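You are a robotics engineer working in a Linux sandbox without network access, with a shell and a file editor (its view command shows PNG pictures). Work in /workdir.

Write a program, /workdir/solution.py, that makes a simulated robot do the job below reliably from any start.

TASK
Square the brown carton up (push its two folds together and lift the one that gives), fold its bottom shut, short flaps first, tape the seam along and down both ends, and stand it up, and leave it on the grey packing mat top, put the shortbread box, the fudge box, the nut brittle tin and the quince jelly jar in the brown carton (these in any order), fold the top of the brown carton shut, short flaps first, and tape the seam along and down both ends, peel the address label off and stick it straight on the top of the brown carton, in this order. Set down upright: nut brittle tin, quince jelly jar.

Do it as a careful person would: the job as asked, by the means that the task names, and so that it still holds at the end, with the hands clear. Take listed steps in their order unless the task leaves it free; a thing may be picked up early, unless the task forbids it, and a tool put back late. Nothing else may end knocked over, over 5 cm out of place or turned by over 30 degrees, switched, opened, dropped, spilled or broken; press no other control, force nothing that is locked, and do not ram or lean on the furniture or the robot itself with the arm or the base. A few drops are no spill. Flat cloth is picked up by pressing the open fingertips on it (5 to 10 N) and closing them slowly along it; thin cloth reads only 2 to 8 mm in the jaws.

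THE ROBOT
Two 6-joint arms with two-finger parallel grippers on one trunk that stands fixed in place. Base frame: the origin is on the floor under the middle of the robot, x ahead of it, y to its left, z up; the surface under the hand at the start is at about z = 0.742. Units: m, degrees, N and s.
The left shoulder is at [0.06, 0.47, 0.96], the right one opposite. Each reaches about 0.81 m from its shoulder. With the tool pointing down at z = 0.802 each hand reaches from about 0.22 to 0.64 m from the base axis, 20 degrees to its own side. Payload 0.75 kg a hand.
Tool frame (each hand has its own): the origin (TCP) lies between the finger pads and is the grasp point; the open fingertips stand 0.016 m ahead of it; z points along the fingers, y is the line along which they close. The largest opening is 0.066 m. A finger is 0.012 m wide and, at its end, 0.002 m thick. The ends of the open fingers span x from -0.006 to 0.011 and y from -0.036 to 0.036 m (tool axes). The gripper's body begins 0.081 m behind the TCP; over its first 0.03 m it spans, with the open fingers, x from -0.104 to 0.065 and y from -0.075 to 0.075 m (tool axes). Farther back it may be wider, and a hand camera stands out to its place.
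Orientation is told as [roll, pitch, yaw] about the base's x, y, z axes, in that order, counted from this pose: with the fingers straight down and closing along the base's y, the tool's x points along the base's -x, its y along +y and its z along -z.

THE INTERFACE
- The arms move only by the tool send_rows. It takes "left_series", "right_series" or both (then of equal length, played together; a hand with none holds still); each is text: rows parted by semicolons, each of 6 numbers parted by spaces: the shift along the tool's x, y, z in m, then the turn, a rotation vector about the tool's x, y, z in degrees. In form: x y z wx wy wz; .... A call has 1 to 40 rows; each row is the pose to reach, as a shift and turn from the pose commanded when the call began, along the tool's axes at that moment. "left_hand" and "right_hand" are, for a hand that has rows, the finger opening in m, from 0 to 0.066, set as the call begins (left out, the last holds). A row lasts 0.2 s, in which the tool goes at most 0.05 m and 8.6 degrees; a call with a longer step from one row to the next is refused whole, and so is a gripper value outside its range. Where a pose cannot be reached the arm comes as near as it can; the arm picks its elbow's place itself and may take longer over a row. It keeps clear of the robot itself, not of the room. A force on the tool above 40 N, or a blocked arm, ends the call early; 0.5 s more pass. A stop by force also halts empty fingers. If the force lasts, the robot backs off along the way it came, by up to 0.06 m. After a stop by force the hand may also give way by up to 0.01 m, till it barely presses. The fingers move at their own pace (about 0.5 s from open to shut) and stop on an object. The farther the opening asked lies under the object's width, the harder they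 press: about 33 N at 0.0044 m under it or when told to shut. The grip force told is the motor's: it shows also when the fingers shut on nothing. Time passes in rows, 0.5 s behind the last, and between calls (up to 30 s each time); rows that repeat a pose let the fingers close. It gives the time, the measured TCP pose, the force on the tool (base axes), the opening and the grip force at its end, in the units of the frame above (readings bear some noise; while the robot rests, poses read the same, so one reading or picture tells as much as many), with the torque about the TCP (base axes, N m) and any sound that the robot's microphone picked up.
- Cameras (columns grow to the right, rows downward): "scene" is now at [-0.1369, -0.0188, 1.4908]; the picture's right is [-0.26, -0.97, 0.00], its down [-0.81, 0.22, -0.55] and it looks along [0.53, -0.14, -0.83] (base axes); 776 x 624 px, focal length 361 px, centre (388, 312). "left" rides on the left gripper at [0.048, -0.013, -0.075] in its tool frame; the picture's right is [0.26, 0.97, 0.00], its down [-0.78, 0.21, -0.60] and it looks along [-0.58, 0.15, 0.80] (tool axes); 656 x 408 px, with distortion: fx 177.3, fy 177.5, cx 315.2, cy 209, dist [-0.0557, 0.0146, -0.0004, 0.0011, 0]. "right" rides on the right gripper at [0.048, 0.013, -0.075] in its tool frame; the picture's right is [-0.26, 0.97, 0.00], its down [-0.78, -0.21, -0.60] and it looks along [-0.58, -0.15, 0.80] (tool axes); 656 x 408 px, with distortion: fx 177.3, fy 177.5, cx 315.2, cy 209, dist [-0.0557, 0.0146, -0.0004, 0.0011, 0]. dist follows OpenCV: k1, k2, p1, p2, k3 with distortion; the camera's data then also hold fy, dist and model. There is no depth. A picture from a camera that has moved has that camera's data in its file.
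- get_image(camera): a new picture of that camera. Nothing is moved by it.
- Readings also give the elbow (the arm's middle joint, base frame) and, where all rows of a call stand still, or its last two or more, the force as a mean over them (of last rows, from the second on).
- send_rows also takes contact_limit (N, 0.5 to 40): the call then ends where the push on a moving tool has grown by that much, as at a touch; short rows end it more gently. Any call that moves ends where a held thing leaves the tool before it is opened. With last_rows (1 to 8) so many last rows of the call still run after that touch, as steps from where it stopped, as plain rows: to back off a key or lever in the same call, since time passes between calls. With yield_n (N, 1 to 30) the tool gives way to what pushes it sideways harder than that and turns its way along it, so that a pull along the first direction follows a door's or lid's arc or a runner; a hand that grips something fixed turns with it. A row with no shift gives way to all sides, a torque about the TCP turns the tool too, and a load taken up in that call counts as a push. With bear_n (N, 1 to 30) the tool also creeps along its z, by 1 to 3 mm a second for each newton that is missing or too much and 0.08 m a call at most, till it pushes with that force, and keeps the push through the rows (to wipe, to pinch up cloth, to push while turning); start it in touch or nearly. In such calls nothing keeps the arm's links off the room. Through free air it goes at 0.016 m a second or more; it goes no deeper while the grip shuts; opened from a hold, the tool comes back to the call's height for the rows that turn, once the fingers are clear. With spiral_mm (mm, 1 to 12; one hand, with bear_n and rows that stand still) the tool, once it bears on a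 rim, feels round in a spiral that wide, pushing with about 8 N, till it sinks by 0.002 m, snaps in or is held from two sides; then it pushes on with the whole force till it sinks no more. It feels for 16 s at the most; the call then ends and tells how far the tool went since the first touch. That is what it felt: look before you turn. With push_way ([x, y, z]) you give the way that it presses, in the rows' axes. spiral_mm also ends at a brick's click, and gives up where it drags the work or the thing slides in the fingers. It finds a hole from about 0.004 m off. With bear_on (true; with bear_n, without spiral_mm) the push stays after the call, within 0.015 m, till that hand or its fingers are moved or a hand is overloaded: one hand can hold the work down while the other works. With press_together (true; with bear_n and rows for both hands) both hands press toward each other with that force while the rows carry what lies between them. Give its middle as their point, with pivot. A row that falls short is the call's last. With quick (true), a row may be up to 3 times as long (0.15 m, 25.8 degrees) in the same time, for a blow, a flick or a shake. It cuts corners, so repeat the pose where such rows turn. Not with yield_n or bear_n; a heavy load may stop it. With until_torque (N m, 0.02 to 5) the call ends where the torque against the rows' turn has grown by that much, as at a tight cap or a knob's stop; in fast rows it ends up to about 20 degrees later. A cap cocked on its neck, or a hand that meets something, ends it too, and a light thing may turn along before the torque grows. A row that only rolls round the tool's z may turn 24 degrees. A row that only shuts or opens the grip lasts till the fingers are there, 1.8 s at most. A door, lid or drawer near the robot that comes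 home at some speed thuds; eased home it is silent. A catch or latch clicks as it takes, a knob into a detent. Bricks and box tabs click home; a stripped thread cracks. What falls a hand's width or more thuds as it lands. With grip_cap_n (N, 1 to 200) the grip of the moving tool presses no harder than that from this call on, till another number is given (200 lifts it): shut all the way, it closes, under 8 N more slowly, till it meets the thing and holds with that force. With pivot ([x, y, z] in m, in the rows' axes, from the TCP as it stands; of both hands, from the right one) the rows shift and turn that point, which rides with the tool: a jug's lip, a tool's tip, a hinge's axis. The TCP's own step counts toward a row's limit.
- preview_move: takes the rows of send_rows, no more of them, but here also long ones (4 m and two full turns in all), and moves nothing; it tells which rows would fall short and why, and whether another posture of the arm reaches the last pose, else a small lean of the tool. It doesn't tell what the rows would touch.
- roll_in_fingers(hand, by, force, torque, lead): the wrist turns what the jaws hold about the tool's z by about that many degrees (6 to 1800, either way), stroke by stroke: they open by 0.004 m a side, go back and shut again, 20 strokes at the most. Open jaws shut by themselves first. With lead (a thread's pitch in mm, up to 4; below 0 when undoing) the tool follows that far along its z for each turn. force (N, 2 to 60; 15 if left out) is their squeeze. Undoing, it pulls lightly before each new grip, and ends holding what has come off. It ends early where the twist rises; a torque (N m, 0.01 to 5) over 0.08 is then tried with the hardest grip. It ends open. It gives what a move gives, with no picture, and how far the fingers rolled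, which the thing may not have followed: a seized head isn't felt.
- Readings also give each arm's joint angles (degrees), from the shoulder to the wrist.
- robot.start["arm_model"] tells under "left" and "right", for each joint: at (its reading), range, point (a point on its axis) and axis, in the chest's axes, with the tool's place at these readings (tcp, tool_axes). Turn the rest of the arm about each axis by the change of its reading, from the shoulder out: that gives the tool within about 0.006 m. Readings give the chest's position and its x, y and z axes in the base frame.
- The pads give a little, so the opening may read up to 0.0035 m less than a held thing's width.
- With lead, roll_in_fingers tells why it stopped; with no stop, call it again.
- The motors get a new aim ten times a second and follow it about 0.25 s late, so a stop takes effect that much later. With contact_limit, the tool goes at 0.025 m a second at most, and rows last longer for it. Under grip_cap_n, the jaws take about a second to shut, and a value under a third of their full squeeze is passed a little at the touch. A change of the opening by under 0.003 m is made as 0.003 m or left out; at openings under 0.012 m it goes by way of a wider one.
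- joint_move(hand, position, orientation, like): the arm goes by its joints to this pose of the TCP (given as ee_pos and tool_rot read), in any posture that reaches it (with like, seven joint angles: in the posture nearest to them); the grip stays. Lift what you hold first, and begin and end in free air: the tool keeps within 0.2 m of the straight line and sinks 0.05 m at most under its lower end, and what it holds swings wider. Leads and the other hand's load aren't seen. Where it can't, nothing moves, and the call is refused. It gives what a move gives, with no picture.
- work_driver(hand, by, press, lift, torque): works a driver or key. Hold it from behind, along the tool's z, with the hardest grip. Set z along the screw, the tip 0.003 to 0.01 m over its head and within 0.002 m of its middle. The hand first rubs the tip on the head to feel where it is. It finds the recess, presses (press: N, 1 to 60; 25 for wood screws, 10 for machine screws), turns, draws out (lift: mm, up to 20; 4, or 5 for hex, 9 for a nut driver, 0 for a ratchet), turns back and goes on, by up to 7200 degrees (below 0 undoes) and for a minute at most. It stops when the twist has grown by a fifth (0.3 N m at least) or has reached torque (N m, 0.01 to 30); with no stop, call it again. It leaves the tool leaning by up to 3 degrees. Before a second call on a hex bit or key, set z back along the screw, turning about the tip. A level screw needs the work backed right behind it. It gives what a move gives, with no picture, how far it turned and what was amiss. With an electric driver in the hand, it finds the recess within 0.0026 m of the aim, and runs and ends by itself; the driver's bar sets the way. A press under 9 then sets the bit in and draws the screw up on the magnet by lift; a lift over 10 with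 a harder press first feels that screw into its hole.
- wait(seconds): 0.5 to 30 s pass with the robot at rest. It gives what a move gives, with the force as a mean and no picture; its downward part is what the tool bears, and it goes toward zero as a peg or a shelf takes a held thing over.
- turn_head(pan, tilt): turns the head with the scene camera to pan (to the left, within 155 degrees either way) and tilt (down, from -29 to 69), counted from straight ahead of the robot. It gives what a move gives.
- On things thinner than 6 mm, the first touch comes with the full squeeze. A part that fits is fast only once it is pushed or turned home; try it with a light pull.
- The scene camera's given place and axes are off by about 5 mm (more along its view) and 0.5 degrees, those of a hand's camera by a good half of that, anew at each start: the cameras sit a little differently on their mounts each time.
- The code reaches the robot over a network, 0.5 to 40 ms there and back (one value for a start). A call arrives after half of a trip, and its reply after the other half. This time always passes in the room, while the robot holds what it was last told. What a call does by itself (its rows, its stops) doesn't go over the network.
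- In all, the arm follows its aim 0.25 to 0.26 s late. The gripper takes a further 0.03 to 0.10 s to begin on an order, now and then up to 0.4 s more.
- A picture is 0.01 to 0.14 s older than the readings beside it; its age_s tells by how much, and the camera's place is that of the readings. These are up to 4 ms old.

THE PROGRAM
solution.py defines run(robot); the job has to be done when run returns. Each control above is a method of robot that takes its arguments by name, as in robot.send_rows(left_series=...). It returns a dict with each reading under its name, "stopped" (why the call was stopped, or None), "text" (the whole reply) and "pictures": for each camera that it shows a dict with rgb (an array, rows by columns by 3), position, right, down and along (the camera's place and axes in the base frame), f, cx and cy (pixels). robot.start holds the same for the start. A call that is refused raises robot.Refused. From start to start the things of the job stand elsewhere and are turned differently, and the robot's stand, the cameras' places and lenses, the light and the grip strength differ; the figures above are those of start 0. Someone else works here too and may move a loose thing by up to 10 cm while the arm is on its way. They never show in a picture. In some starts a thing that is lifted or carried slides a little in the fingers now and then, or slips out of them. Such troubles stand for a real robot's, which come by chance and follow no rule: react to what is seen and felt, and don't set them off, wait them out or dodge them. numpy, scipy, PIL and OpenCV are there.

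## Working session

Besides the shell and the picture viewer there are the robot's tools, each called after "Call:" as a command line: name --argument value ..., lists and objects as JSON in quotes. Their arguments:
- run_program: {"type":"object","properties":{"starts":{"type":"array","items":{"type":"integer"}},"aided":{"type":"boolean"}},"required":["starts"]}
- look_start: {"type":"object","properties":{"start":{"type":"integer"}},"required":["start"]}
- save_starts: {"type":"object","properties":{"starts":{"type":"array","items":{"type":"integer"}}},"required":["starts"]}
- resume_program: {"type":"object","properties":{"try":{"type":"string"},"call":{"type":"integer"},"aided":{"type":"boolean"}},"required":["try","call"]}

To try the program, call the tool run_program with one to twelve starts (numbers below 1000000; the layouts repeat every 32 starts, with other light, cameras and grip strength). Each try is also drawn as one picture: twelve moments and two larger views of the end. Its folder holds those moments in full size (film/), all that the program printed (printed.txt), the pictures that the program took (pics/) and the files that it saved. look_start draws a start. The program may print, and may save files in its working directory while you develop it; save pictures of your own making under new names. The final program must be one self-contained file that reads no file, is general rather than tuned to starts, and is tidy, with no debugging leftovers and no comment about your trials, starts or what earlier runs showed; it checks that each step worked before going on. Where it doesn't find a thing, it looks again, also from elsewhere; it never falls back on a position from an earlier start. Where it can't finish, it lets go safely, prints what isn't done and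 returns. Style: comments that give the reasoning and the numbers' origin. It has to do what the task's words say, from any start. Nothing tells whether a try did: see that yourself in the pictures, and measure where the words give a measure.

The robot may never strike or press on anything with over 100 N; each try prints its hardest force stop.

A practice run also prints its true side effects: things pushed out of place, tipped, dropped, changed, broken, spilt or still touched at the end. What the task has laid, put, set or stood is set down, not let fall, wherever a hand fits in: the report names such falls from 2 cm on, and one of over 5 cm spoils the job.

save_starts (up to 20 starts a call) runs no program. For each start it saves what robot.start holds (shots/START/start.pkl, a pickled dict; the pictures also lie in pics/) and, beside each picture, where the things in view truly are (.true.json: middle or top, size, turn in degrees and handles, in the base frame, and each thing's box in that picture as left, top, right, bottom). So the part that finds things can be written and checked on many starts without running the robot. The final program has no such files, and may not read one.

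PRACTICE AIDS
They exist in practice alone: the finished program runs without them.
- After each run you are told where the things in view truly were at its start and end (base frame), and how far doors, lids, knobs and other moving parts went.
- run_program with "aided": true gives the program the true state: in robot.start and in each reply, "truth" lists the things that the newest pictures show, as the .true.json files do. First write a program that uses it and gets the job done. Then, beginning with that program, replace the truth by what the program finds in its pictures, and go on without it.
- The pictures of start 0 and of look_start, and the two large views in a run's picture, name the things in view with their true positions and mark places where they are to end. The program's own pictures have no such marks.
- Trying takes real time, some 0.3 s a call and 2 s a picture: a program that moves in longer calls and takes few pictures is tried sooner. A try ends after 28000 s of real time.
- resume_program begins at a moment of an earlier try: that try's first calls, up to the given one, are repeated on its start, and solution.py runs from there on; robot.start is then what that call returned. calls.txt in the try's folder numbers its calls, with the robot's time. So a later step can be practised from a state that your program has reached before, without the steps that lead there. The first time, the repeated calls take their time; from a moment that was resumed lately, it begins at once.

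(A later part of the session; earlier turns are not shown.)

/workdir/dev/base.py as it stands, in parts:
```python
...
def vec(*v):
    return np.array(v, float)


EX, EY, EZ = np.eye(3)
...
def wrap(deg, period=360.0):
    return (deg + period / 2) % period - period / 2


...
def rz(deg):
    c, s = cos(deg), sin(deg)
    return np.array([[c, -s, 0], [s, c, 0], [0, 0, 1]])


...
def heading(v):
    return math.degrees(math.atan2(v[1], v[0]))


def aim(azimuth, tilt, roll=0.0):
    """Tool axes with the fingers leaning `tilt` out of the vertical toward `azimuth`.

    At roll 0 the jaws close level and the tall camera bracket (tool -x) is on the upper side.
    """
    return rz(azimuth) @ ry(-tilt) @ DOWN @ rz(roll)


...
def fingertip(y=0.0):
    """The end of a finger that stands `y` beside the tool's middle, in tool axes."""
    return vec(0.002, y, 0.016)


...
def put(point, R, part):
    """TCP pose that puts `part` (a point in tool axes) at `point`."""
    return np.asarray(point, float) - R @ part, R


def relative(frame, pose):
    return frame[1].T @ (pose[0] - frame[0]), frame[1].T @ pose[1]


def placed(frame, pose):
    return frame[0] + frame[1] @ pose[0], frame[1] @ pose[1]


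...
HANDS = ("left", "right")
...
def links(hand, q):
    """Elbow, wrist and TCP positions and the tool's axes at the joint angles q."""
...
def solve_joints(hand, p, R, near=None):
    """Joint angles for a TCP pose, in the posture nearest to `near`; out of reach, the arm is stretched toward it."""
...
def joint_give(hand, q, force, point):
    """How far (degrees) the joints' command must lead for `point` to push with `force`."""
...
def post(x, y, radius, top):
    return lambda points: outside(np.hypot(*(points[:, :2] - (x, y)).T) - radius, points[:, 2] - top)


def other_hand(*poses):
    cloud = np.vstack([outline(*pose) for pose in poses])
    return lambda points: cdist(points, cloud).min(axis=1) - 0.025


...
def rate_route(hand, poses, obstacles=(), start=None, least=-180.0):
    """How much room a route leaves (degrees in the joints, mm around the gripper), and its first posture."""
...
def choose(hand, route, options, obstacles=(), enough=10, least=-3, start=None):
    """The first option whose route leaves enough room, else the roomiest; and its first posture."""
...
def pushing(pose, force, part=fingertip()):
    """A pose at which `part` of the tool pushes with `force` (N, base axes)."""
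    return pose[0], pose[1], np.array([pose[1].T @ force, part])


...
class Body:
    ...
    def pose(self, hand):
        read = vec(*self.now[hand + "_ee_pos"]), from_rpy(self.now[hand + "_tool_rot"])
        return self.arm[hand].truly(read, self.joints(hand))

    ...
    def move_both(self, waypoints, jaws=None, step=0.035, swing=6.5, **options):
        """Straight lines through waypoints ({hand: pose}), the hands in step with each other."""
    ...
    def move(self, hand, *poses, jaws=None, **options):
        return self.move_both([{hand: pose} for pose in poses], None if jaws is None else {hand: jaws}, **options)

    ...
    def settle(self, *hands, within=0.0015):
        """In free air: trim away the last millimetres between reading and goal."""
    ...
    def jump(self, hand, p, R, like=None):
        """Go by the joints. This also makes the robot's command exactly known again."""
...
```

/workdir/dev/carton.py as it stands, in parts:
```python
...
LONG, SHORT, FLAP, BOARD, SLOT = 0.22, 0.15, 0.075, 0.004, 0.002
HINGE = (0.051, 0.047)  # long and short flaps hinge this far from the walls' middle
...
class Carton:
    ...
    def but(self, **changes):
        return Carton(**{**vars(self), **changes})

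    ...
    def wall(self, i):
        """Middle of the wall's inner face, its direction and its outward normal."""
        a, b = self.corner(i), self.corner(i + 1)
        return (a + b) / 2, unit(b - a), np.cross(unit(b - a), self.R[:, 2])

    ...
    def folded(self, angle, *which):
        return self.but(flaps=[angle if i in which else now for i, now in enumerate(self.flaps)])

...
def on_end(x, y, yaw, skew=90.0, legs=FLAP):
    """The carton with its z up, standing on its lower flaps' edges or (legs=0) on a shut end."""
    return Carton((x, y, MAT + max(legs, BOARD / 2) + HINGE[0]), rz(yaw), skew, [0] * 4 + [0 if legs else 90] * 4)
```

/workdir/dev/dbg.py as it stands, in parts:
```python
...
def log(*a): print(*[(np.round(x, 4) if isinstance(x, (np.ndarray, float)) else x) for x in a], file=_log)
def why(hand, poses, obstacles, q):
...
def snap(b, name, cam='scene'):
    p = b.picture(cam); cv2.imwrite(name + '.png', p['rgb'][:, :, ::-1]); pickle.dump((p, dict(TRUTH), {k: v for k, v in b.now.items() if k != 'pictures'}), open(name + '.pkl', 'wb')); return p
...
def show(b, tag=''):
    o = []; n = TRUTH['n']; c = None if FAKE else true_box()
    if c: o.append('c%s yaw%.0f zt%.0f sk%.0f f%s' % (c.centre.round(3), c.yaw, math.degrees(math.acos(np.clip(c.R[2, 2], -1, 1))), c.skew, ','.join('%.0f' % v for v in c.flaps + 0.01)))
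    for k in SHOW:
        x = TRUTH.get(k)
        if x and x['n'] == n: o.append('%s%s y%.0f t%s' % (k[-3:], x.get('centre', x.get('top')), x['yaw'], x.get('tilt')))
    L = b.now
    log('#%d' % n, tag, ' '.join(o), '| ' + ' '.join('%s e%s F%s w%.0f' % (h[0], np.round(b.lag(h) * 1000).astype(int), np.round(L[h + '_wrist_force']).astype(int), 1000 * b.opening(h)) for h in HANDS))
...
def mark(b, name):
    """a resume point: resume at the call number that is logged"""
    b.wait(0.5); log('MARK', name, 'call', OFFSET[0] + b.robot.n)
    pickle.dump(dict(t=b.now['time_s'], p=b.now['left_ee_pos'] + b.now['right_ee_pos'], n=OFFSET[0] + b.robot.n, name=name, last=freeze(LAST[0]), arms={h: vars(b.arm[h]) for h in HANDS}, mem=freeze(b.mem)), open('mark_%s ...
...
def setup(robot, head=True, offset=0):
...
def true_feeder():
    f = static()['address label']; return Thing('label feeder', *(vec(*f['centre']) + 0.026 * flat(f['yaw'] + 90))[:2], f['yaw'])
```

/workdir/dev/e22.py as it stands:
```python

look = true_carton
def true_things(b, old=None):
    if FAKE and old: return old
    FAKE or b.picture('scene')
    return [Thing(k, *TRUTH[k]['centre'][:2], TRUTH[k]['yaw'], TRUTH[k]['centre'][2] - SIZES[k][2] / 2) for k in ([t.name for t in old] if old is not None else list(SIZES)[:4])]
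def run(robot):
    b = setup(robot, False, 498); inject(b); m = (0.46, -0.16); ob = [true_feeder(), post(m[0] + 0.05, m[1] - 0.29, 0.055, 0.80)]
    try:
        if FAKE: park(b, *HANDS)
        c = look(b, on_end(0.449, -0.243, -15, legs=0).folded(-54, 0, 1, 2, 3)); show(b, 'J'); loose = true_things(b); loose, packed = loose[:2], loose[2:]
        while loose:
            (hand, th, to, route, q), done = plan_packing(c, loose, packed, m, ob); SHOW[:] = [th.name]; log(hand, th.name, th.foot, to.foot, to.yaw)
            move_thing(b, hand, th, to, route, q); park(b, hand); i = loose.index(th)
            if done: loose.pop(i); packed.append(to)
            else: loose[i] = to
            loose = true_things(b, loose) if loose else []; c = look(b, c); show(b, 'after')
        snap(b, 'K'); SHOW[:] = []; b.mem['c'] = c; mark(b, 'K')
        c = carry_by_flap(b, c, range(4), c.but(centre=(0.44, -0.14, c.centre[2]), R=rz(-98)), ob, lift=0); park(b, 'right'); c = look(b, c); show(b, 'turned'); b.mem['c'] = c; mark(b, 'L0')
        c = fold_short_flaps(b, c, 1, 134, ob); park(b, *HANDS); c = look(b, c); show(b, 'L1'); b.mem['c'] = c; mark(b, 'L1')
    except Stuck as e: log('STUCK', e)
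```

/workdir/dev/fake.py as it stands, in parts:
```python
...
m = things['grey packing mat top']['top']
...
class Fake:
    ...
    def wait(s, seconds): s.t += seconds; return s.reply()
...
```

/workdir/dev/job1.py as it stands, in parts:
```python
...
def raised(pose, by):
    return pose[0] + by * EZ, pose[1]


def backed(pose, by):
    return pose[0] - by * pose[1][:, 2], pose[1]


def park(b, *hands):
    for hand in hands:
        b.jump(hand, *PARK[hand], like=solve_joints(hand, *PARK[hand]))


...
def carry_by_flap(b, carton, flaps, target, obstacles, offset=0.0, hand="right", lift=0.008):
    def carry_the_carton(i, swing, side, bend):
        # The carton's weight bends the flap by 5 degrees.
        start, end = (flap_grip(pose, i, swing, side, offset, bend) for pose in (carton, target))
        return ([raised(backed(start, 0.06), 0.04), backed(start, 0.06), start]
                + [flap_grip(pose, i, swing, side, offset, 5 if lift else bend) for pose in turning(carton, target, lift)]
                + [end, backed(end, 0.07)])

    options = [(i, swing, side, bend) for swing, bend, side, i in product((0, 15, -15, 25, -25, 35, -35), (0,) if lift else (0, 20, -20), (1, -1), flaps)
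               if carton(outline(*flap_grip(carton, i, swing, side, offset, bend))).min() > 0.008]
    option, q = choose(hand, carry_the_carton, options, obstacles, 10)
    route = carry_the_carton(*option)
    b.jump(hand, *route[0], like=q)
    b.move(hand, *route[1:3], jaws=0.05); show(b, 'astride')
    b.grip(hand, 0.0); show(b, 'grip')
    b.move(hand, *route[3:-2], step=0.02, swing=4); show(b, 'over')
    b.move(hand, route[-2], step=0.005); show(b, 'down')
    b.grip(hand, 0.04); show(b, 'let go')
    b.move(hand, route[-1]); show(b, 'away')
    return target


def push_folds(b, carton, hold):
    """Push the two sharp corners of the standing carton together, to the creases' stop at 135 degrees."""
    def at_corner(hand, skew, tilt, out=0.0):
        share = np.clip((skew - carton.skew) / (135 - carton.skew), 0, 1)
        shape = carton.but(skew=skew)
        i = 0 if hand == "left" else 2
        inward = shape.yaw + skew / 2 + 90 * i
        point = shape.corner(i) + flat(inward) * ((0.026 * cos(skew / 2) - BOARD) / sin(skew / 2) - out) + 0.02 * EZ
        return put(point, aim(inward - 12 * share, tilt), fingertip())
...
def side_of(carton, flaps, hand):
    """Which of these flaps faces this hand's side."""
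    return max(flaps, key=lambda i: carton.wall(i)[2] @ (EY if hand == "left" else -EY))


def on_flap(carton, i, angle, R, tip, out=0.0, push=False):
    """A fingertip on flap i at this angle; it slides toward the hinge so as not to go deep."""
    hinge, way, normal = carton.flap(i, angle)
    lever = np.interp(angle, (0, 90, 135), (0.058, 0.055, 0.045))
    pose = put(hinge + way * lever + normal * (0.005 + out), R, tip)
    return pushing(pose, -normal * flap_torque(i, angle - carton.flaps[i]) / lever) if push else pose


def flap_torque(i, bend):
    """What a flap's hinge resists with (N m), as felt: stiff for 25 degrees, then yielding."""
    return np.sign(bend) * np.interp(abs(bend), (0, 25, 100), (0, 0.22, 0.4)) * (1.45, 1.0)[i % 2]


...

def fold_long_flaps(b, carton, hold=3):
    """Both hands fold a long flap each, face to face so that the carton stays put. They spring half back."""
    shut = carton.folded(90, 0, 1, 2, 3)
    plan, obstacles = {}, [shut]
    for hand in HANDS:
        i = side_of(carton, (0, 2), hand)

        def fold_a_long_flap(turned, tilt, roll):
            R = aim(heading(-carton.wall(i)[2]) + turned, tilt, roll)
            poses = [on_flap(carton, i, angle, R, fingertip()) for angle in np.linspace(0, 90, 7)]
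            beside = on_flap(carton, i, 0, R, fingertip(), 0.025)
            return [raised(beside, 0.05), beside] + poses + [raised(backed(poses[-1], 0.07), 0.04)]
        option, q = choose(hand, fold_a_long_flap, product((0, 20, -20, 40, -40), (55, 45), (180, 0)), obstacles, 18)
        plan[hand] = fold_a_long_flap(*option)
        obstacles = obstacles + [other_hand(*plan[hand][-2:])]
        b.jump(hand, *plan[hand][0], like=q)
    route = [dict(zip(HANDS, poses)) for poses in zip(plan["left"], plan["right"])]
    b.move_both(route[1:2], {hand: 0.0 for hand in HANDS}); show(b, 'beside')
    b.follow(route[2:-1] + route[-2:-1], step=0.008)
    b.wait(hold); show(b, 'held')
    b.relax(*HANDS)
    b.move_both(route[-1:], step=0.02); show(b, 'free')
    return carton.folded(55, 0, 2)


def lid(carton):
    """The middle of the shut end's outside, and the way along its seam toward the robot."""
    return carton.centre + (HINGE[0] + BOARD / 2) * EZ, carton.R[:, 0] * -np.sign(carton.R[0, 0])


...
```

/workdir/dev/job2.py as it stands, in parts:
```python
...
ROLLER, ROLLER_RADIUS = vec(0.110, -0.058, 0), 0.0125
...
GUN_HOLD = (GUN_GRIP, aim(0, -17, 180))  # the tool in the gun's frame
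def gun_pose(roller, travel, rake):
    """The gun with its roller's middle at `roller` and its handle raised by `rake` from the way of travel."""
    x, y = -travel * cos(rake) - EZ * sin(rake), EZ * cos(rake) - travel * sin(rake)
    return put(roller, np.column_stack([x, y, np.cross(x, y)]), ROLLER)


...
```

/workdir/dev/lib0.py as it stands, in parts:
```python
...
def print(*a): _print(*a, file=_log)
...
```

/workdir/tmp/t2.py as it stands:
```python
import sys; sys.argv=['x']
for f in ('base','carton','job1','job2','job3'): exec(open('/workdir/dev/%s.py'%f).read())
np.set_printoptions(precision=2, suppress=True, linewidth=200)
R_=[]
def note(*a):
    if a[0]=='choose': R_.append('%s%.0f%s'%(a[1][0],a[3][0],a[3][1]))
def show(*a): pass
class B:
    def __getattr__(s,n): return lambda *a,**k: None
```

```bash
cd /workdir && python3 - <<'EOF'
s=open('dev/job1.py').read()
s=s.replace("(0,) if lift else (0, 20, -20), (1, -1), flaps)","(0,) if lift else (0, 20), (1, -1), flaps)")
s=s.replace("    option, q = choose(hand, carry_the_carton, options, obstacles, 10)","    option, q = choose(hand, carry_the_carton, options, obstacles, 10, -3 if lift else 4)")
s=s.replace('''def push_folds''','''def slide(b, carton, x, y, yaw, obstacles, flaps=range(4)):
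    """Slide and turn the standing carton by a pinched flap, in stages where the wrist cannot do it in one."""
    for _ in range(4):
        way, turned = vec(x, y, carton.centre[2]) - carton.centre, wrap(yaw - carton.yaw, 180)
        if np.linalg.norm(way) < 0.015 and abs(turned) < 5:
            break
        for share, hand in product((1, 0.6, 0.3), ("right", "left")):
            try:
                carton = carry_by_flap(b, carton, flaps, carton.but(centre=carton.centre + share * way, R=rz(carton.yaw + share * turned)),
                                       obstacles, hand=hand, lift=0)
            except Stuck:
                continue
            park(b, hand)
            carton = look(b, carton)
            break
    return carton


def push_folds''')
open('dev/job1.py','w').write(s)
s=open('dev/e22.py').read()
s=s.replace("c = carry_by_flap(b, c, range(4), c.but(centre=(0.44, -0.14, c.centre[2]), R=rz(-98)), ob, lift=0); park(b, 'right'); c = look(b, c);","c = slide(b, c, 0.44, -0.14, -98, ob);")
open('dev/e22.py','w').write(s)
EOF
./mk job1 job2 job3 job4 e22 && python3 dev/fake.py 4; grep -v '^#' tmp/fake/log.txt | cut -c1-170 | tail -9
```

```text
fake 4 ok: calls 80 time 127
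MARK K call 544
r carry_the_carton room -2 (0, -25, 1, 0) [ -14   23   99 -132  -94  155] <- step at 10/16
l carry_the_carton room -9 (3, 25, 1, 20) [  86   46   78   76  -45 -140] <- obst0 pt[-0.02 -0.08 -0.11] at 2/16
r carry_the_carton room 11 (0, 25, 1, 0) [-13 -13 147 -95 -46 130] 
r carry_the_carton room 17 (1, 0, 1, 0) [ -5  43  60  47 105 -29] 
MARK L0 call 561
l fold_a_short_flap room 14 (30, 12, 180) [27 30 99 95 54 54] 
r fold_a_short_flap room 25 (30, 0, 180) [-14  16 124  74  79  40] 
MARK L1 call 581
```

Call:
resume_program --try "058_start4" --call 498 --aided true

```text
start 4: the program ran to its end; ended at 762 s after 90 calls; force stops 0; side effects: none; picture: runs/059_start4/film.png
truly, at the start (base frame, m): grey packing mat top top [0.46, -0.16, 0.741], turned -90.0 degrees; shortbread box middle [0.419, 0.221, 0.76], turned -85.0 degrees; brown carton inside top [0.415, -0.085, 0.82], turned -90.0 degrees; fudge box middle [0.31, 0.113, 0.758], turned 94.0 degrees; nut brittle tin middle [0.491, 0.116, 0.771], turned -117.0 degrees; quince jelly jar middle [0.486, 0.243, 0.769], turned -96.0 degrees; address label middle [0.58, 0.15, 0.815], turned -90.0 degrees; brown carton left bottom flap middle [0.375, -0.05, 0.75], turned to 0.0 degrees (shut 90.0, open 0.0); brown carton front bottom flap middle [0.371, -0.085, 0.743], turned to 0.0 degrees (shut 90.0, open 0.0); brown carton back bottom flap middle [0.371, -0.235, 0.752], turned to 0.0 degrees (shut 90.0, open 0.0); brown carton left wall middle [0.46, -0.05, 0.75], turned to 2.0 degrees (shut 90.0, open 0.0); brown carton back wall middle [0.46, -0.235, 0.752], turned to 178.0 degrees (shut 90.0, open 0.0); label feeder middle [0.606, 0.15, 0.777], turned -90.0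 degrees; brown carton left top flap middle [0.545, -0.05, 0.75], turned to 0.0 degrees (shut 90.0, open 0.0); brown carton front top flap middle [0.549, -0.085, 0.743], turned to 0.0 degrees (shut 90.0, open 0.0)
truly, at the end (base frame, m): brown carton middle [0.361, -0.128, 0.794], turned 83.0 degrees; shortbread box middle [0.446, -0.076, 0.769], turned 171.0 degrees; fudge box middle [0.436, -0.203, 0.767], turned -7.0 degrees; nut brittle tin middle [0.475, -0.143, 0.776], turned 139.0 degrees; quince jelly jar middle [0.411, -0.136, 0.774], turned 26.0 degrees; address label middle [0.58, 0.15, 0.815], turned -90.0 degrees; brown carton left top flap middle [0.428, -0.211, 0.852], turned to 73.3 degrees (shut 90.0, open 0.0); brown carton left wall middle [0.424, -0.248, 0.794], turned to 88.8 degrees (shut 90.0, open 0.0); brown carton front top flap middle [0.33, -0.124, 0.866], turned to -56.5 degrees (shut 90.0, open 0.0); red tape gun middle [0.485, -0.47, 0.769], turned 25.0 degrees; brown carton left bottom flap middle [0.428, -0.21, 0.747], turned to 89.7 degrees (shut 90.0, open 0.0); brown carton back top flap middle [0.545, -0.149, 0.867], turned to -53.8 degrees (shut 90.0, open 0.0); yellow dot key middle [0.321, -0.755, 0.749], turned 0.0 degrees; brown carton right top flap middle [0.448, -0.062, 0.851], turned to 73.6 degrees (shut 90.0, open 0.0); brown carton back wall middle [0.514, -0.145, 0.794], turned to 91.2 degrees (shut 90.0, open 0.0); blue dot key middle [0.38, -0.755, 0.749], turned 0.0 degrees
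truly, parts that move: brown carton left bottom flap turns from 90 (shut) to 0 (open) degrees: 0 at the start, 0 to 98.6 on the way, 89.7 at the end; brown carton front bottom flap turns from 90 (shut) to 0 (open) degrees: 0 at the start, 0 to 90.2 on the way, 90 at the end; brown carton back bottom flap turns from 90 (shut) to 0 (open) degrees: 0 at the start, 0 to 90.6 on the way, 90 at the end; brown carton left wall turns from 90 (shut) to 0 (open) degrees: 2 at the start, 2 to 88.8 on the way, 88.8 at the end; brown carton back wall turns from 90 (shut) to 0 (open) degrees: 178 at the start, 91.2 to 178 on the way, 91.2 at the end; brown carton left top flap turns from 90 (shut) to 0 (open) degrees: 0 at the start, -55 to 131.6 on the way, 73.3 at the end; brown carton front top flap turns from 90 (shut) to 0 (open) degrees: 0 at the start, -107.8 to 0 on the way, -56.5 at the end; brown carton right top flap turns from 90 (shut) to 0 (open) degrees: -53.7 at the start, -54 to 132.1 on the way, 73.6 at the end
```

```bash
cd /workdir && ./lg 150 200 | grep -v 'room -' | grep -v -E 'above|over|astride|let go|grip'
```

```text
== runs/059_start4
#2 J c[.449 -.243 .794] yaw165 zt180 sk89 f90,90,0,0,-58,-53,-54,-55 | l e[0 0 0] F[0 -1 1] w54 r e[0 0 0] F[0 0 -3] w54
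right quince jelly jar [.319 -.008 .741] [.4419 -.2681 .745] 74.9996
#10 down c[.449 -.243 .794] yaw165 zt180 sk89 f90,90,90,90,-58,-53,-54,-55 jar[.443, -.27, .774] y108 t0 | l e[0 0 0] F[0 0 0] w54 r e[0 0 3] F[-1 -1 8] w47
#12 free c[.447 -.246 .794] yaw165 zt180 sk89 f90,90,90,90,-58,-53,-54,-55 jar[.442, -.272, .774] y108 t0 | l e[0 0 0] F[1 0 1] w54 r e[0 -1 1] F[0 0 -4] w55
#15 after c[.447 -.245 .794] yaw165 zt180 sk89 f90,90,90,90,-58,-53,-54,-55 jar[.442, -.272, .774] y108 t0 | l e[0 0 0] F[0 0 1] w54 r e[2 0 -4] F[4 1 2] w55
left nut brittle tin [.491 .116 .74] [.32 -.01 .74] 60.5241
STOP 28 stopped in row 7 (left hand): the force on the tool changed by as much as was asked; the commanded pose now li
#28 down c[.447 -.245 .794] yaw165 zt180 sk89 f90,90,90,90,-58,-53,-54,-55 tin[.318, -.012, .773] y-141 t0 | l e[0 0 0] F[-2 3 1] w50 r e[0 0 -5] F[1 0 1] w55
#30 free c[.447 -.246 .794] yaw165 zt180 sk89 f90,90,90,90,-58,-53,-54,-55 tin[.318, -.012, .772] y-141 t0 | l e[0 0 -9] F[1 0 -3] w57 r e[0 0 -5] F[1 1 0] w55
#33 after c[.447 -.245 .794] yaw165 zt180 sk89 f90,90,90,90,-58,-53,-54,-55 tin[.318, -.012, .772] y-141 t0 | l e[2 -3 -5] F[3 -3 1] w57 r e[0 0 -5] F[0 0 0] w55
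right nut brittle tin [.318 -.012 .741] [.457 -.2088 .745] 74.7045
#44 down c[.447 -.245 .794] yaw165 zt180 sk89 f90,90,90,90,-58,-53,-54,-55 tin[.459, -.21, .776] y-139 t0 | l e[0 -1 -6] F[2 -1 0] w57 r e[1 1 3] F[1 0 4] w49
#46 free c[.447 -.246 .794] yaw165 zt180 sk89 f90,90,90,90,-58,-53,-54,-55 tin[.459, -.21, .776] y-139 t0 | l e[0 -1 -5] F[2 -1 0] w57 r e[1 0 3] F[0 -1 -4] w58
#48 after c[.447 -.245 .794] yaw165 zt180 sk89 f90,90,90,90,-58,-53,-54,-55 tin[.459, -.21, .776] y-139 t0 | l e[0 0 -5] F[1 -1 0] w57 r e[2 2 -3] F[3 1 2] w58
MARK K call 548
r carry_the_carton room 2 (0, -25, 1, 0) [-16 24 100 -130 -95 151] <- step at 10/16
r carry_the_carton room 12 (0, 15, 1, 0) [-20 -3 140 -104 -60 132] 
#55 down c[.443 -.176 .794] yaw116 zt180 sk89 f90,90,90,90,-57,-53,-54,-55 | l e[0 0 -5] F[0 -1 0] w57 r e[1 1 0] F[-2 -4 2] w2
#57 away c[.443 -.176 .794] yaw116 zt180 sk89 f90,90,90,90,-57,-53,-54,-55 | l e[0 0 -5] F[2 -1 0] w57 r e[1 2 1] F[2 3 -3] w40
r carry_the_carton room 11 (0, 0, 1, 0) [62 -22 156 -100 30 -148] 
#64 down c[.439 -.138 .794] yaw82 zt180 sk89 f90,90,90,90,-56,-53,-54,-55 | l e[0 0 -5] F[1 0 1] w57 r e[-1 2 -1] F[-1 -6 0] w2
#66 away c[.439 -.138 .794] yaw82 zt180 sk89 f90,90,90,90,-56,-53,-54,-55 | l e[0 0 -5] F[1 0 0] w57 r e[0 1 1] F[1 -1 -3] w40
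#68 turned c[.439 -.138 .794] yaw82 zt180 sk89 f90,90,90,90,-56,-53,-54,-55 | l e[0 0 -5] F[0 -1 -1] w57 r e[2 0 -4] F[3 1 2] w40
MARK L0 call 567
l fold_a_short_flap room 9 (30, 0, 180) [25 35 89 84 65 60] 
r fold_a_short_flap room 25 (30, 0, 180) [-13 17 123 73 81 40] 
#72 beside c[.439 -.138 .794] yaw82 zt180 sk89 f90,90,90,90,-56,-53,-54,-55 | l e[-1 -2 1] F[-5 2 2] w40 r e[1 -1 1] F[2 -1 2] w40
#73 fold c[.439 -.138 .794] yaw82 zt180 sk89 f90,90,90,90,-56,-48,-54,-51 | l e[1 0 0] F[1 0 -5] w40 r e[2 -1 1] F[4 -1 -4] w40
#74 fold c[.439 -.138 .794] yaw82 zt180 sk89 f90,90,90,90,-56,-25,-54,-29 | l e[-1 -4 4] F[2 0 -4] w40 r e[1 3 3] F[1 -2 -5] w40
#75 fold c[.439 -.138 .794] yaw82 zt180 sk89 f90,90,90,90,-56,-6,-54,-10 | l e[-5 -7 5] F[3 2 -3] w40 r e[1 5 5] F[0 -2 -3] w40
#76 fold c[.439 -.138 .794] yaw82 zt180 sk89 f90,90,90,90,-56,12,-54,7 | l e[-8 -9 3] F[-6 6 1] w40 r e[0 6 4] F[0 -2 -3] w40
#77 fold c[.439 -.138 .794] yaw82 zt180 sk89 f90,90,90,90,-56,27,-54,23 | l e[-9 -8 0] F[-6 6 1] w40 r e[-1 6 1] F[-4 -3 1] w40
#78 fold c[.439 -.138 .794] yaw82 zt180 sk89 f90,90,90,90,-56,43,-54,39 | l e[-9 -7 -1] F[-5 6 3] w40 r e[-1 4 0] F[-3 -2 4] w40
#79 fold c[.439 -.138 .794] yaw82 zt180 sk89 f90,90,90,90,-56,61,-54,57 | l e[-9 -5 -2] F[-6 4 4] w40 r e[-2 3 -1] F[-4 -2 4] w40
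#80 fold c[.439 -.138 .794] yaw82 zt180 sk89 f90,90,90,90,-56,81,-54,77 | l e[-8 -3 -5] F[-7 5 4] w40 r e[-2 2 -2] F[-4 -1 6] w40
#81 fold c[.438 -.138 .794] yaw82 zt180 sk89 f90,90,90,90,-56,103,-54,98 | l e[-1 3 -7] F[-7 7 5] w40 r e[-2 1 -2] F[-5 0 4] w40
#82 fold c[.439 -.138 .794] yaw82 zt180 sk89 f90,90,90,90,-56,129,-54,122 | l e[5 9 -7] F[-7 5 4] w40 r e[1 -6 -3] F[-4 1 4] w40
#83 fold c[.438 -.137 .794] yaw83 zt180 sk89 f90,90,90,90,-56,132,-54,132 | l e[3 3 4] F[8 -18 3] w39 r e[2 1 4] F[5 7 16] w40
#85 held c[.438 -.137 .794] yaw83 zt180 sk89 f90,90,90,90,-56,132,-54,132 | l e[3 3 4] F[8 -17 3] w39 r e[2 1 4] F[4 7 15] w40
#86 free c[.438 -.137 .794] yaw83 zt180 sk89 f90,90,90,90,-56,74,-54,73 | l e[-1 1 -1] F[7 -6 -2] w40 r e[0 1 0] F[0 1 -4] w40
#89 L1 c[.438 -.137 .794] yaw83 zt180 sk89 f90,90,90,90,-56,74,-54,73 | l e[1 -2 -5] F[3 -4 1] w40 r e[1 1 -6] F[3 0 0] w40
MARK L1 call 588
```

```bash
cd /workdir && python3 - <<'EOF'
s=open('dev/job1.py').read()
s=s.replace("(0, 0.22, 0.4)) * (1.45, 1.0)[i % 2]","(0, 0.15, 0.3)) * (1.45, 1.0)[i % 2]")
a=s.index('def fold_long_flaps'); z=s.index('def lid(')
s=s[:a]+'''def plan_long_fold(carton, hand, obstacles):
    i = side_of(carton, (0, 2), hand)
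    first = carton.flaps[i]

    def fold_a_long_flap(turned, tilt, roll):
        def at(angle, out=0.0, push=False):
            R = aim(heading(-carton.wall(i)[2]) + turned, np.interp(angle, (-55, 0), (tilt + 17, tilt)), roll)
            return on_flap(carton, i, angle, R, fingertip(), out, push)
        away = backed(at(first, 0.012), 0.04)
        return ([raised(away, 0.06), away, at(first, 0.012)] + [at(angle, push=True) for angle in np.linspace(first, 90, 9)]
                + [at(60, 0.005), raised(backed(at(60), 0.05), 0.03)])
    option, q = choose(hand, fold_a_long_flap, product((0, 20, -20, 40, -40), (55, 45), (180, 0)), [carton.folded(90, 0, 1, 2, 3), *obstacles], 15)
    return fold_a_long_flap(*option), q


def fold_long_flaps(b, carton, hold=3, obstacles=()):
    """Both hands fold a long flap each, face to face so that the carton stays put. They spring half back."""
    plan = {}
    for hand in HANDS:
        plan[hand], q = plan_long_fold(carton, hand, obstacles)
        obstacles = [*obstacles, other_hand(*[pose[:2] for pose in plan[hand][-3:]])]
        b.jump(hand, *plan[hand][0], like=q)
    route = [dict(zip(HANDS, poses)) for poses in zip(plan["left"], plan["right"])]
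    b.move_both(route[1:3], {hand: 0.0 for hand in HANDS}); show(b, 'beside')
    b.move_both(route[3:-2], step=0.008)
    b.wait(hold); show(b, 'held')
    b.move_both(route[-2:], step=0.02); show(b, 'free')
    return carton.folded(55, 0, 2)


def fold_over_short_flaps(b, carton, obstacles):
    """Short flaps that stand above level jam the long ones, so the open right hand holds both down between its fingers' flanks."""
    left, q_left = plan_long_fold(carton, "left", obstacles)
    inward = -carton.wall(side_of(carton, (0, 2), "right"))[2]

    def hold_both_short_flaps(tilt, roll):
        low = put(carton.centre - 0.03 * inward + (HINGE[1] - 0.024) * EZ, aim(heading(inward), tilt, roll), fingertip())
        return [raised(low, 0.14), raised(low, 0.06), low]

    option, q = choose("right", hold_both_short_flaps, product((18, 10, 0), (0, 180)), [carton, other_hand(*[pose[:2] for pose in left[6:10]])])
    wedge = hold_both_short_flaps(*option)
    b.jump("left", *left[0], like=q_left)
    b.jump("right", *wedge[0], like=q)
    b.move_both([{"left": left[1], "right": wedge[1]}, {"left": left[2]}], {"left": 0.0, "right": 0.066})
    b.settle("right"); show(b, 'above')
    for k in (0.04, 0.03, 0.02, 0.01, 0.0):
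        b.move("right", raised(wedge[2], k), step=0.005); show(b, 'wedge')
    for w in left[3:10]:
        b.move("left", w, step=0.008); show(b, 'left')
    snap(b, 'wedged')
    b.move("right", wedge[0], jaws=0.04); show(b, 'out')
    b.move("left", *left[10:12], step=0.008); show(b, 'left')
    right, q = plan_long_fold(carton, "right", [*obstacles, other_hand(left[11][:2])])
    b.jump("right", *right[0], like=q)
    b.move("right", *right[1:3], jaws=0.0)
    for w in right[3:12]:
        b.move("right", w, step=0.008); show(b, 'right')
    b.move_both([dict(zip(HANDS, poses)) for poses in zip(left[-2:], right[-2:])], step=0.02); show(b, 'free')
    return carton.folded(55, 0, 2)


'''+s[z:]
open('dev/job1.py','w').write(s)
open('dev/e23.py','w').write('''

look = true_carton
def run(robot):
    b = setup(robot, False); m = (0.46, -0.16); ob = [true_feeder(), post(m[0] + 0.05, m[1] - 0.29, 0.055, 0.80)]
    try:
        c = look(b, b.mem['c']); show(b, 'L1')
        c = slide(b, c, 0.44, -0.10, -25, ob, (0, 2)); show(b, 'turned'); b.mem['c'] = c; mark(b, 'L2')
        c = fold_over_short_flaps(b, c, ob); park(b, *HANDS); c = look(b, c); show(b, 'L3'); b.mem['c'] = c; mark(b, 'L3')
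    except Stuck as e: log('STUCK', e)
''')
EOF
./mk job1 job2 job3 job4 e23 && MARK=L1 python3 dev/fake.py 4; grep -v '^#' tmp/fake/log.txt | cut -c1-170 | tail -12
```

```text
fake 4 ok: calls 42 time 58
resumed /workdir/runs/059_start4/mark_L1.pkl
r carry_the_carton room 12 (0, 35, -1, 0) [ 79  43  68 -49 110  16] 
MARK L2 call 599
l fold_a_long_flap room 17 (20, 55, 0) [  24   40   79   82   65 -114] 
r hold_both_short_flaps room 13 (18, 180) [ 40  17  85   9  61 152] 
r fold_a_long_flap room 20 (0, 55, 180) [  7   2 147 109  59  31] 
MARK L3 call 632
```

Call:
resume_program --try "059_start4" --call 588 --aided true

```text
start 4: the program ran to its end; ended at 827 s after 46 calls; force stops 0; side effects: none; picture: runs/060_start4/film.png
truly, at the start (base frame, m): grey packing mat top top [0.46, -0.16, 0.741], turned -90.0 degrees; shortbread box middle [0.419, 0.221, 0.76], turned -85.0 degrees; brown carton inside top [0.415, -0.085, 0.82], turned -90.0 degrees; fudge box middle [0.31, 0.113, 0.758], turned 94.0 degrees; nut brittle tin middle [0.491, 0.116, 0.771], turned -117.0 degrees; quince jelly jar middle [0.486, 0.243, 0.769], turned -96.0 degrees; address label middle [0.58, 0.15, 0.815], turned -90.0 degrees; brown carton left bottom flap middle [0.375, -0.05, 0.75], turned to 0.0 degrees (shut 90.0, open 0.0); brown carton front bottom flap middle [0.371, -0.085, 0.743], turned to 0.0 degrees (shut 90.0, open 0.0); brown carton back bottom flap middle [0.371, -0.235, 0.752], turned to 0.0 degrees (shut 90.0, open 0.0); brown carton left wall middle [0.46, -0.05, 0.75], turned to 2.0 degrees (shut 90.0, open 0.0); brown carton back wall middle [0.46, -0.235, 0.752], turned to 178.0 degrees (shut 90.0, open 0.0); label feeder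 middle [0.606, 0.15, 0.777], turned -90.0 degrees; brown carton left top flap middle [0.545, -0.05, 0.75], turned to 0.0 degrees (shut 90.0, open 0.0); brown carton front top flap middle [0.549, -0.085, 0.743], turned to 0.0 degrees (shut 90.0, open 0.0)
truly, at the end (base frame, m): brown carton middle [0.411, -0.176, 0.794], turned 153.0 degrees; fudge box middle [0.506, -0.13, 0.767], turned 64.0 degrees; nut brittle tin middle [0.463, -0.074, 0.776], turned -150.0 degrees; quince jelly jar middle [0.434, -0.131, 0.774], turned 96.0 degrees; address label middle [0.58, 0.15, 0.815], turned -90.0 degrees; brown carton front top flap middle [0.421, -0.156, 0.876], turned to 35.7 degrees (shut 90.0, open 0.0); red tape gun middle [0.485, -0.47, 0.769], turned 25.0 degrees; brown carton left top flap middle [0.509, -0.14, 0.843], turned to 86.9 degrees (shut 90.0, open 0.0); brown carton right top flap middle [0.379, -0.073, 0.842], turned to 87.8 degrees (shut 90.0, open 0.0); yellow dot key middle [0.321, -0.755, 0.749], turned 0.0 degrees; brown carton back top flap middle [0.465, -0.063, 0.87], turned to 48.3 degrees (shut 90.0, open 0.0); blue dot key middle [0.38, -0.755, 0.749], turned 0.0 degrees
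truly, parts that move: brown carton left bottom flap turns from 90 (shut) to 0 (open) degrees: 0 at the start, 0 to 89.7 on the way, 89.7 at the end; brown carton front bottom flap turns from 90 (shut) to 0 (open) degrees: 0 at the start, 0 to 90 on the way, 90 at the end; brown carton back bottom flap turns from 90 (shut) to 0 (open) degrees: 0 at the start, 0 to 90 on the way, 90 at the end; brown carton left wall turns from 90 (shut) to 0 (open) degrees: 2 at the start, 2 to 88.8 on the way, 88.8 at the end; brown carton back wall turns from 90 (shut) to 0 (open) degrees: 178 at the start, 91.2 to 178 on the way, 91.2 at the end; brown carton left top flap turns from 90 (shut) to 0 (open) degrees: 0 at the start, -54.9 to 131.7 on the way, 86.9 at the end; brown carton front top flap turns from 90 (shut) to 0 (open) degrees: 0 at the start, -58.3 to 90 on the way, 35.7 at the end; brown carton right top flap turns from 90 (shut) to 0 (open) degrees: -53.5 at the start, -53.5 to 132.1 on the way, 87.8 at the end
```

```bash
cd /workdir && ./lg 150 200 | grep -v 'room -' | grep -v -E 'over|astride|let go|grip' | sed 's/ zt180//; s/f90,90,90,90,/f/'
```

```text
== runs/060_start4
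resumed /workdir/runs/059_start4/mark_L1.pkl
#2 L1 c[.438 -.138 .794] yaw83 sk89 f-57,74,-54,73 | l e[1 -2 -5] F[3 -2 2] w40 r e[1 0 -6] F[3 0 0] w40
r carry_the_carton room 12 (0, 35, -1, 0) [79 43 68 -50 110 17] 
#7 down c[.445 -.105 .794] yaw153 sk89 f-56,73,-54,73 | l e[0 -1 -6] F[2 -2 0] w40 r e[1 -2 -1] F[4 4 -2] w2
#9 away c[.445 -.105 .794] yaw153 sk89 f-56,73,-54,73 | l e[0 -1 -6] F[2 -1 0] w40 r e[0 1 1] F[2 2 -4] w40
#11 turned c[.445 -.105 .794] yaw153 sk89 f-56,73,-54,73 | l e[0 -1 -6] F[2 -2 1] w40 r e[-1 0 -8] F[0 0 -3] w40
MARK L2 call 600
l fold_a_long_flap room 17 (40, 55, 180) [29 31 96 -79 -46 -124] 
r hold_both_short_flaps room 12 (18, 180) [39 17 86 8 61 153] 
#15 above c[.445 -.105 .794] yaw153 sk89 f-56,73,-54,73 | l e[-1 -1 1] F[-4 3 3] w0 r e[0 0 -1] F[0 1 2] w66
#16 wedge c[.445 -.105 .794] yaw153 sk89 f-56,73,-54,73 | l e[0 -1 1] F[-4 2 2] w0 r e[0 0 -1] F[0 0 4] w66
#17 wedge c[.445 -.105 .794] yaw153 sk89 f-56,77,-54,79 | l e[0 -1 1] F[-3 2 3] w0 r e[0 0 2] F[-2 -2 8] w63
#18 wedge c[.445 -.105 .794] yaw153 sk89 f-56,84,-54,86 | l e[1 -1 1] F[-3 3 4] w0 r e[0 0 3] F[-1 -2 8] w60
#19 wedge c[.445 -.105 .794] yaw153 sk89 f-56,95,-54,96 | l e[1 -1 1] F[-4 3 1] w0 r e[0 0 -1] F[1 2 2] w60
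#20 wedge c[.445 -.105 .794] yaw153 sk89 f-56,103,-54,105 | l e[1 -1 1] F[-3 3 2] w0 r e[0 -1 -2] F[2 2 0] w63
#21 left c[.445 -.105 .794] yaw153 sk89 f-56,103,-48,105 | l e[2 1 1] F[2 0 -4] w0 r e[0 -1 -2] F[2 1 1] w63
#22 left c[.445 -.105 .794] yaw153 sk89 f-56,104,-30,105 | l e[-1 -2 1] F[2 1 -4] w0 r e[0 -1 -3] F[1 1 0] w63
#23 left c[.445 -.105 .794] yaw153 sk89 f-56,104,-9,105 | l e[-5 -6 2] F[2 1 -6] w0 r e[0 -1 -3] F[0 0 1] w63
#24 left c[.445 -.106 .794] yaw153 sk89 f-56,104,12,106 | l e[-11 -10 3] F[-1 3 -1] w0 r e[-1 -1 -3] F[1 0 0] w64
#25 left c[.444 -.106 .794] yaw153 sk89 f-56,104,27,106 | l e[-12 -10 0] F[-3 7 2] w0 r e[-1 -1 -4] F[0 0 0] w64
#26 left c[.444 -.106 .794] yaw153 sk89 f-56,105,43,106 | l e[-10 -8 -2] F[-4 7 3] w0 r e[-1 -1 -4] F[1 0 0] w64
#27 left c[.444 -.106 .794] yaw153 sk89 f-56,105,59,106 | l e[-10 -6 -3] F[-5 8 5] w0 r e[-1 -1 -4] F[0 0 0] w64
#29 out c[.444 -.107 .794] yaw153 sk89 f-56,88,60,87 | l e[-10 -8 -4] F[-4 7 5] w0 r e[2 -1 0] F[1 1 -3] w40
#30 left c[.444 -.107 .794] yaw153 sk89 f-56,90,90,90 | l e[0 0 -1] F[-4 3 7] w0 r e[1 -1 1] F[1 1 -2] w40
r fold_a_long_flap room 20 (0, 55, 180) [7 1 149 111 57 30] 
#33 right c[.444 -.106 .794] yaw153 sk89 f-49,90,90,90 | l e[1 -1 -2] F[-3 2 5] w0 r e[2 0 1] F[-1 -2 -5] w0
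#34 right c[.444 -.106 .794] yaw153 sk89 f-30,90,90,90 | l e[1 -1 -2] F[-3 2 6] w0 r e[3 1 4] F[-2 -2 -5] w0
#35 right c[.444 -.106 .794] yaw153 sk89 f-13,90,90,90 | l e[1 -1 -2] F[-2 2 7] w0 r e[2 2 3] F[-1 -1 -5] w0
#36 right c[.444 -.106 .794] yaw153 sk89 f3,90,90,90 | l e[1 -1 -2] F[-2 2 7] w0 r e[0 3 3] F[0 -2 -4] w0
#37 right c[.444 -.106 .794] yaw153 sk89 f19,90,90,90 | l e[1 -1 -2] F[-1 3 7] w0 r e[-1 3 1] F[-5 -5 1] w0
#38 right c[.444 -.106 .794] yaw153 sk89 f34,90,90,90 | l e[1 -1 -2] F[-2 2 8] w0 r e[-1 2 0] F[-5 -5 2] w0
#39 right c[.444 -.106 .794] yaw153 sk89 f53,90,90,90 | l e[1 -1 -2] F[-2 2 6] w0 r e[-1 3 1] F[-5 -4 5] w0
#40 right c[.444 -.106 .794] yaw153 sk89 f71,90,90,90 | l e[1 -1 -2] F[-2 2 7] w0 r e[-1 2 0] F[-4 -2 6] w0
#41 right c[.444 -.107 .794] yaw153 sk89 f90,90,90,90 | l e[1 -1 -2] F[-1 3 5] w0 r e[0 1 -1] F[-3 -2 6] w0
#42 free c[.444 -.107 .794] yaw153 sk89 f36,88,48,87 | l e[0 0 -1] F[6 -5 -2] w0 r e[0 2 0] F[4 3 -2] w0
#45 L3 c[.444 -.107 .794] yaw153 sk89 f36,88,48,87 | l e[2 -1 -5] F[3 -3 2] w0 r e[-1 1 -9] F[1 0 -3] w0
MARK L3 call 634
```

```bash
cd /workdir
sed -E 's/([^0-9])0\./\1./g; s/\[ +/[/g; s/ +\]/]/g; s/ +/ /g' runs/039_start4/log.txt | cut -c1-150 | head -50; cat > tmp/t5.py <<'EOF'
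exec(open('/workdir/tmp/t2.py').read())
c=on_end(0.424,-0.152,-33).folded(90,0,1,2,3); top,t=lid(c); e=0.1265
for s,z,rake,n in ((-e,-0.05,118,t),(-e,-0.01,118,t),(-0.1,0.0125,62,-EZ),(-0.03,0.0125,62,-EZ),(0.035,0.0125,48,-EZ),(0.1,0.0125,35,-EZ),(e,-0.012,20,-t),(e,-0.06,20,-t)):
    r=top+s*t+z*EZ; p,R=placed(gun_pose(r,t,rake),GUN_HOLD); q=solve_joints('right',p,R); part=R.T@(r-p)
    P,Q=links('right',q+joint_give('right',q,n,r))[2:]; d=(P+Q@part-r)*1000
    print(s,z,rake,q.round(),'mm/N along',(d@n).round(2),'t,side,z',np.array([d@t,d@np.cross(t,EZ),d[2]]))
EOF
python3 tmp/t5.py
```

```text
resumed /workdir/runs/035_start4/mark_ready.pkl
variant .012 0
#4 s-.134 y-.006 z-.0523 rake 119 lean 1.2 skew -1.7 [-1. 2. 3.] [-6. -. -1.] [.424 -.151 .868]
#6 s-.129 y-.008 z-.0646 rake 112 lean 1.0 skew 3.3 [6. -18. 3.] [11. -2. -7.] [.424 -.151 .868]
TEXT 7 heard: rip
#8 s-.127 y-.009 z-.0457 rake 113 lean 1.9 skew 3.7 [6. -16. 1.] [10. -2. -9.] [.422 -.15 .869]
TEXT 9 heard: rip
#10 s-.123 y-.008 z-.0182 rake 114 lean 2.0 skew 3.3 [7. -16. 1.] [4. -2. -9.] [.42 -.149 .871]
#12 s-.104 y.003 z.0135 rake 116 lean .0 skew .7 [1. 1. -.] [2. -. -9.] [.423 -.151 .868]
#14 s-.099 y.000 z.0221 rake 77 lean -.0 skew -1.2 [1. 2. .] [8. 2. -7.] [.423 -.151 .868]
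TEXT 15 heard: rip
#16 s-.104 y.003 z.0115 rake 61 lean -1.1 skew .1 [-3. 3. 18.] [2. 2. 8.] [.423 -.151 .868]
TEXT 17 heard: rip
#18 s-.090 y-.001 z.0112 rake 59 lean -1.1 skew 1.1 [. -3. 18.] [6. 2. 2.] [.422 -.153 .868]
TEXT 19 heard: rip
#20 s-.066 y.001 z.0113 rake 59 lean -.9 skew -.1 [1. -3. 18.] [6. 2. 2.] [.422 -.153 .868]
TEXT 21 heard: rip
#22 s-.042 y.002 z.0115 rake 59 lean -2.0 skew 1.8 [1. -2. 18.] [5. 2. 2.] [.422 -.153 .868]
TEXT 25 heard: rip
#26 s-.008 y-.000 z.0120 rake 52 lean -1.1 skew 1.1 [-. -1. 16.] [4. 2. .] [.422 -.153 .868]
TEXT 27 heard: rip
#28 s.028 y.003 z.0118 rake 45 lean -2.0 skew .7 [-. -1. 15.] [2. 1. 4.] [.422 -.153 .868]
TEXT 29 heard: rip
#30 s.062 y.001 z.0130 rake 36 lean -1.0 skew .7 [. 1. 11.] [2. 2. 4.] [.422 -.153 .868]
TEXT 31 heard: rip
#32 s.093 y.000 z.0135 rake 31 lean -1.0 skew .6 [-1. 1. 13.] [-. -4. 3.] [.421 -.153 .869]
TEXT 34 heard: rip
#34 pressed c[.422 -.153 .868] yaw-33 zt0 sk89 f91,104,91,108,2,0,1,0 | l e[1 -7 32] F[3 -2 16] w0 r e[0 2 14] F[-2 -3 2] w22
#36 s.107 y.001 z.0134 rake 27 lean -2.1 skew 1.2 [-1. 1. 14.] [-. -4. 4.] [.422 -.153 .868]
#38 s.127 y-.005 z-.0087 rake 26 lean 1.0 skew 1.2 [-1. 1. 5.] [-1. -4. -3.] [.422 -.153 .868]
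TEXT 39 heard: rip
#40 s.127 y-.001 z-.0238 rake 27 lean 1.0 skew -2.5 [-20. 6. 7.] [-3. 4. -1.] [.422 -.153 .868]
TEXT 41 heard: rip
#42 s.127 y-.003 z-.0427 rake 26 lean 1.9 skew -2.8 [-21. 6. 8.] [-5. 4. -1.] [.422 -.153 .868]
#44 s.126 y-.002 z-.0676 rake 26 lean 2.0 skew -3.5 [-22. 6. 7.] [-4. 3. .] [.422 -.153 .868]
TEXT 45 heard: snap
-0.1265 -0.05 118 [   6.   35.   96.  134.   68. -117.] mm/N along 4.03 t,side,z [4.03 0.84 0.24]
-0.1265 -0.01 118 [   6.   30.   95.  133.   64. -112.] mm/N along 3.93 t,side,z [3.93 0.97 0.38]
-0.1 0.0125 62 [  22.    8.  119.  134.   66. -172.] mm/N along 1.54 t,side,z [ 0.56 -0.68 -1.54]
-0.03 0.0125 62 [ 33.   2. 126. 144.  61. 179.] mm/N along 1.44 t,side,z [ 0.5  -0.67 -1.44]
0.035 0.0125 48 [ 52.   0. 133. 160.  57. 152.] mm/N along 1.75 t,side,z [ 0.61 -0.75 -1.75]
0.1 0.0125 35 [ 70.   4. 133. 179.  56. 125.] mm/N along 2.3 t,side,z [ 0.46 -0.94 -2.3 ]
0.1265 -0.012 20 [  79.   15.  131. -173.   62.  105.] mm/N along 3.57 t,side,z [-3.57 -0.73  0.06]
0.1265 -0.06 20 [  79.   24.  131. -173.   71.  106.] mm/N along 3.87 t,side,z [-3.87 -0.93  0.1 ]
```

```bash
cd /workdir && cat >> dev/job2.py <<'EOF'


def tape_route(carton, hold, last_rake):
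    """The roller goes up the far wall, along the seam toward the robot and down the near wall.

    The tape takes from about 6 N on. The rakes keep the roll, the blade and the hand off the carton.
    """
    top, t = lid(carton)
    edge, r = LONG / 2 + BOARD, ROLLER_RADIUS
    roller = relative(hold, (ROLLER, np.eye(3)))[0]

    def at(s, z, rake, along=0.0, down=0.0):
        return pushing(placed(gun_pose(top + s * t + z * EZ, t, rake), hold), along * t - down * EZ, roller)

    return ([at(-edge - 0.05, 0.05, 105), at(-edge - r - 0.012, -0.055, 118)],
            [at(-edge - r, -0.055, 118), at(-edge - r, -0.055, 118, 8), at(-edge - r, -0.01, 118, 8), at(-edge - 0.008, 0.01, 112, 1.5),
             at(-edge, r + 0.003, 75), at(-edge + 0.002, r, 62), at(-edge + 0.004, r, 62, 0, 11), at(-0.03, r, 62, 0, 11)],
            [at(0.035, r, 48, 0, 11), at(0.1, r, 35, 0, 10)],
            [at(edge - 0.002, r, 32, 0, 10), at(edge + 0.009, 0.007, last_rake + 2, -2, 4), at(edge + r, -0.012, last_rake, -8.5),
             at(edge + r, -0.055, last_rake, -8.5)],
            [at(edge + r + 0.01, -0.05, 32), at(edge + 0.05, 0, 45), at(edge + 0.06, 0.07, 45)])
EOF
cat > tmp/t5.py <<'EOF'
exec(open('/workdir/tmp/t2.py').read())
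exec(open('/workdir/dev/dbg.py').read().split('def why')[1].split('QUIET')[0].join(['def why','']))
for legs in (0,FLAP):
 for x,y in ((0.41,-0.07),(0.43,-0.12),(0.44,-0.165),(0.47,-0.07),(0.47,-0.165),(0.50,-0.07),(0.50,-0.12)):
  o=[]
  for yaw in (-15,-30,-45,-60):
    c=on_end(x,y,yaw,legs=legs).folded(90,0,1,2,3); r=sum(tape_route(c,GUN_HOLD,22),[])
    m,q=rate_route('right',r,[c]); o.append('%4.0f %-24s'%(m,why('right',r,[c],q)[3:].replace('obst','o').replace('0.','.')[:24] if q is not None and m<8 else ''))
  print(legs,x,y,*o)
EOF
python3 tmp/t5.py
```

```text
0 0.41 -0.07  -23 o0 pt[ .02  .08 -.11] at  -23 o0 pt[ .02  .08 -.11] at  -23 o0 pt[ .02  .08 -.11] at  -17 wrist o0 at 26/32       
0 0.43 -0.12  -23 o0 pt[ .02  .08 -.11] at  -23 o0 pt[ .02  .08 -.11] at  -17 wrist o0 at 26/32         -17 wrist o0 at 26/32       
0 0.44 -0.165  -23 o0 pt[ .02  .08 -.11] at  -23 o0 pt[ .02  .08 -.11] at  -17 wrist o0 at 26/32         -17 wrist o0 at 26/32       
0 0.47 -0.07 -180                           -17 wrist o0 at 26/32         -17 wrist o0 at 26/32         -16 wrist o0 at 26/32       
0 0.47 -0.165  -17 wrist o0 at 26/32         -17 wrist o0 at 26/32         -17 wrist o0 at 26/32         -16 wrist o0 at 26/32       
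0 0.5 -0.07 -180                           -14 wrist o0 at 26/32         -14 wrist o0 at 26/32          -3 wrist o0 at 26/32       
0 0.5 -0.12 -180                           -14 wrist o0 at 26/32         -14 wrist o0 at 26/32          -3 wrist o0 at 26/32       
0.075 0.41 -0.07   17                            25                            25                            20                         
0.075 0.43 -0.12   16                            24                            25                            24                         
0.075 0.44 -0.165   15                            24                            25                            24                         
0.075 0.47 -0.07 -180                            21                            25                            18                         
0.075 0.47 -0.165    1 q3 at 0/32                 24                            25                            25                         
0.075 0.5 -0.07 -180                            14                            25                            16                         
0.075 0.5 -0.12 -180                            17                            25                            25                         
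```

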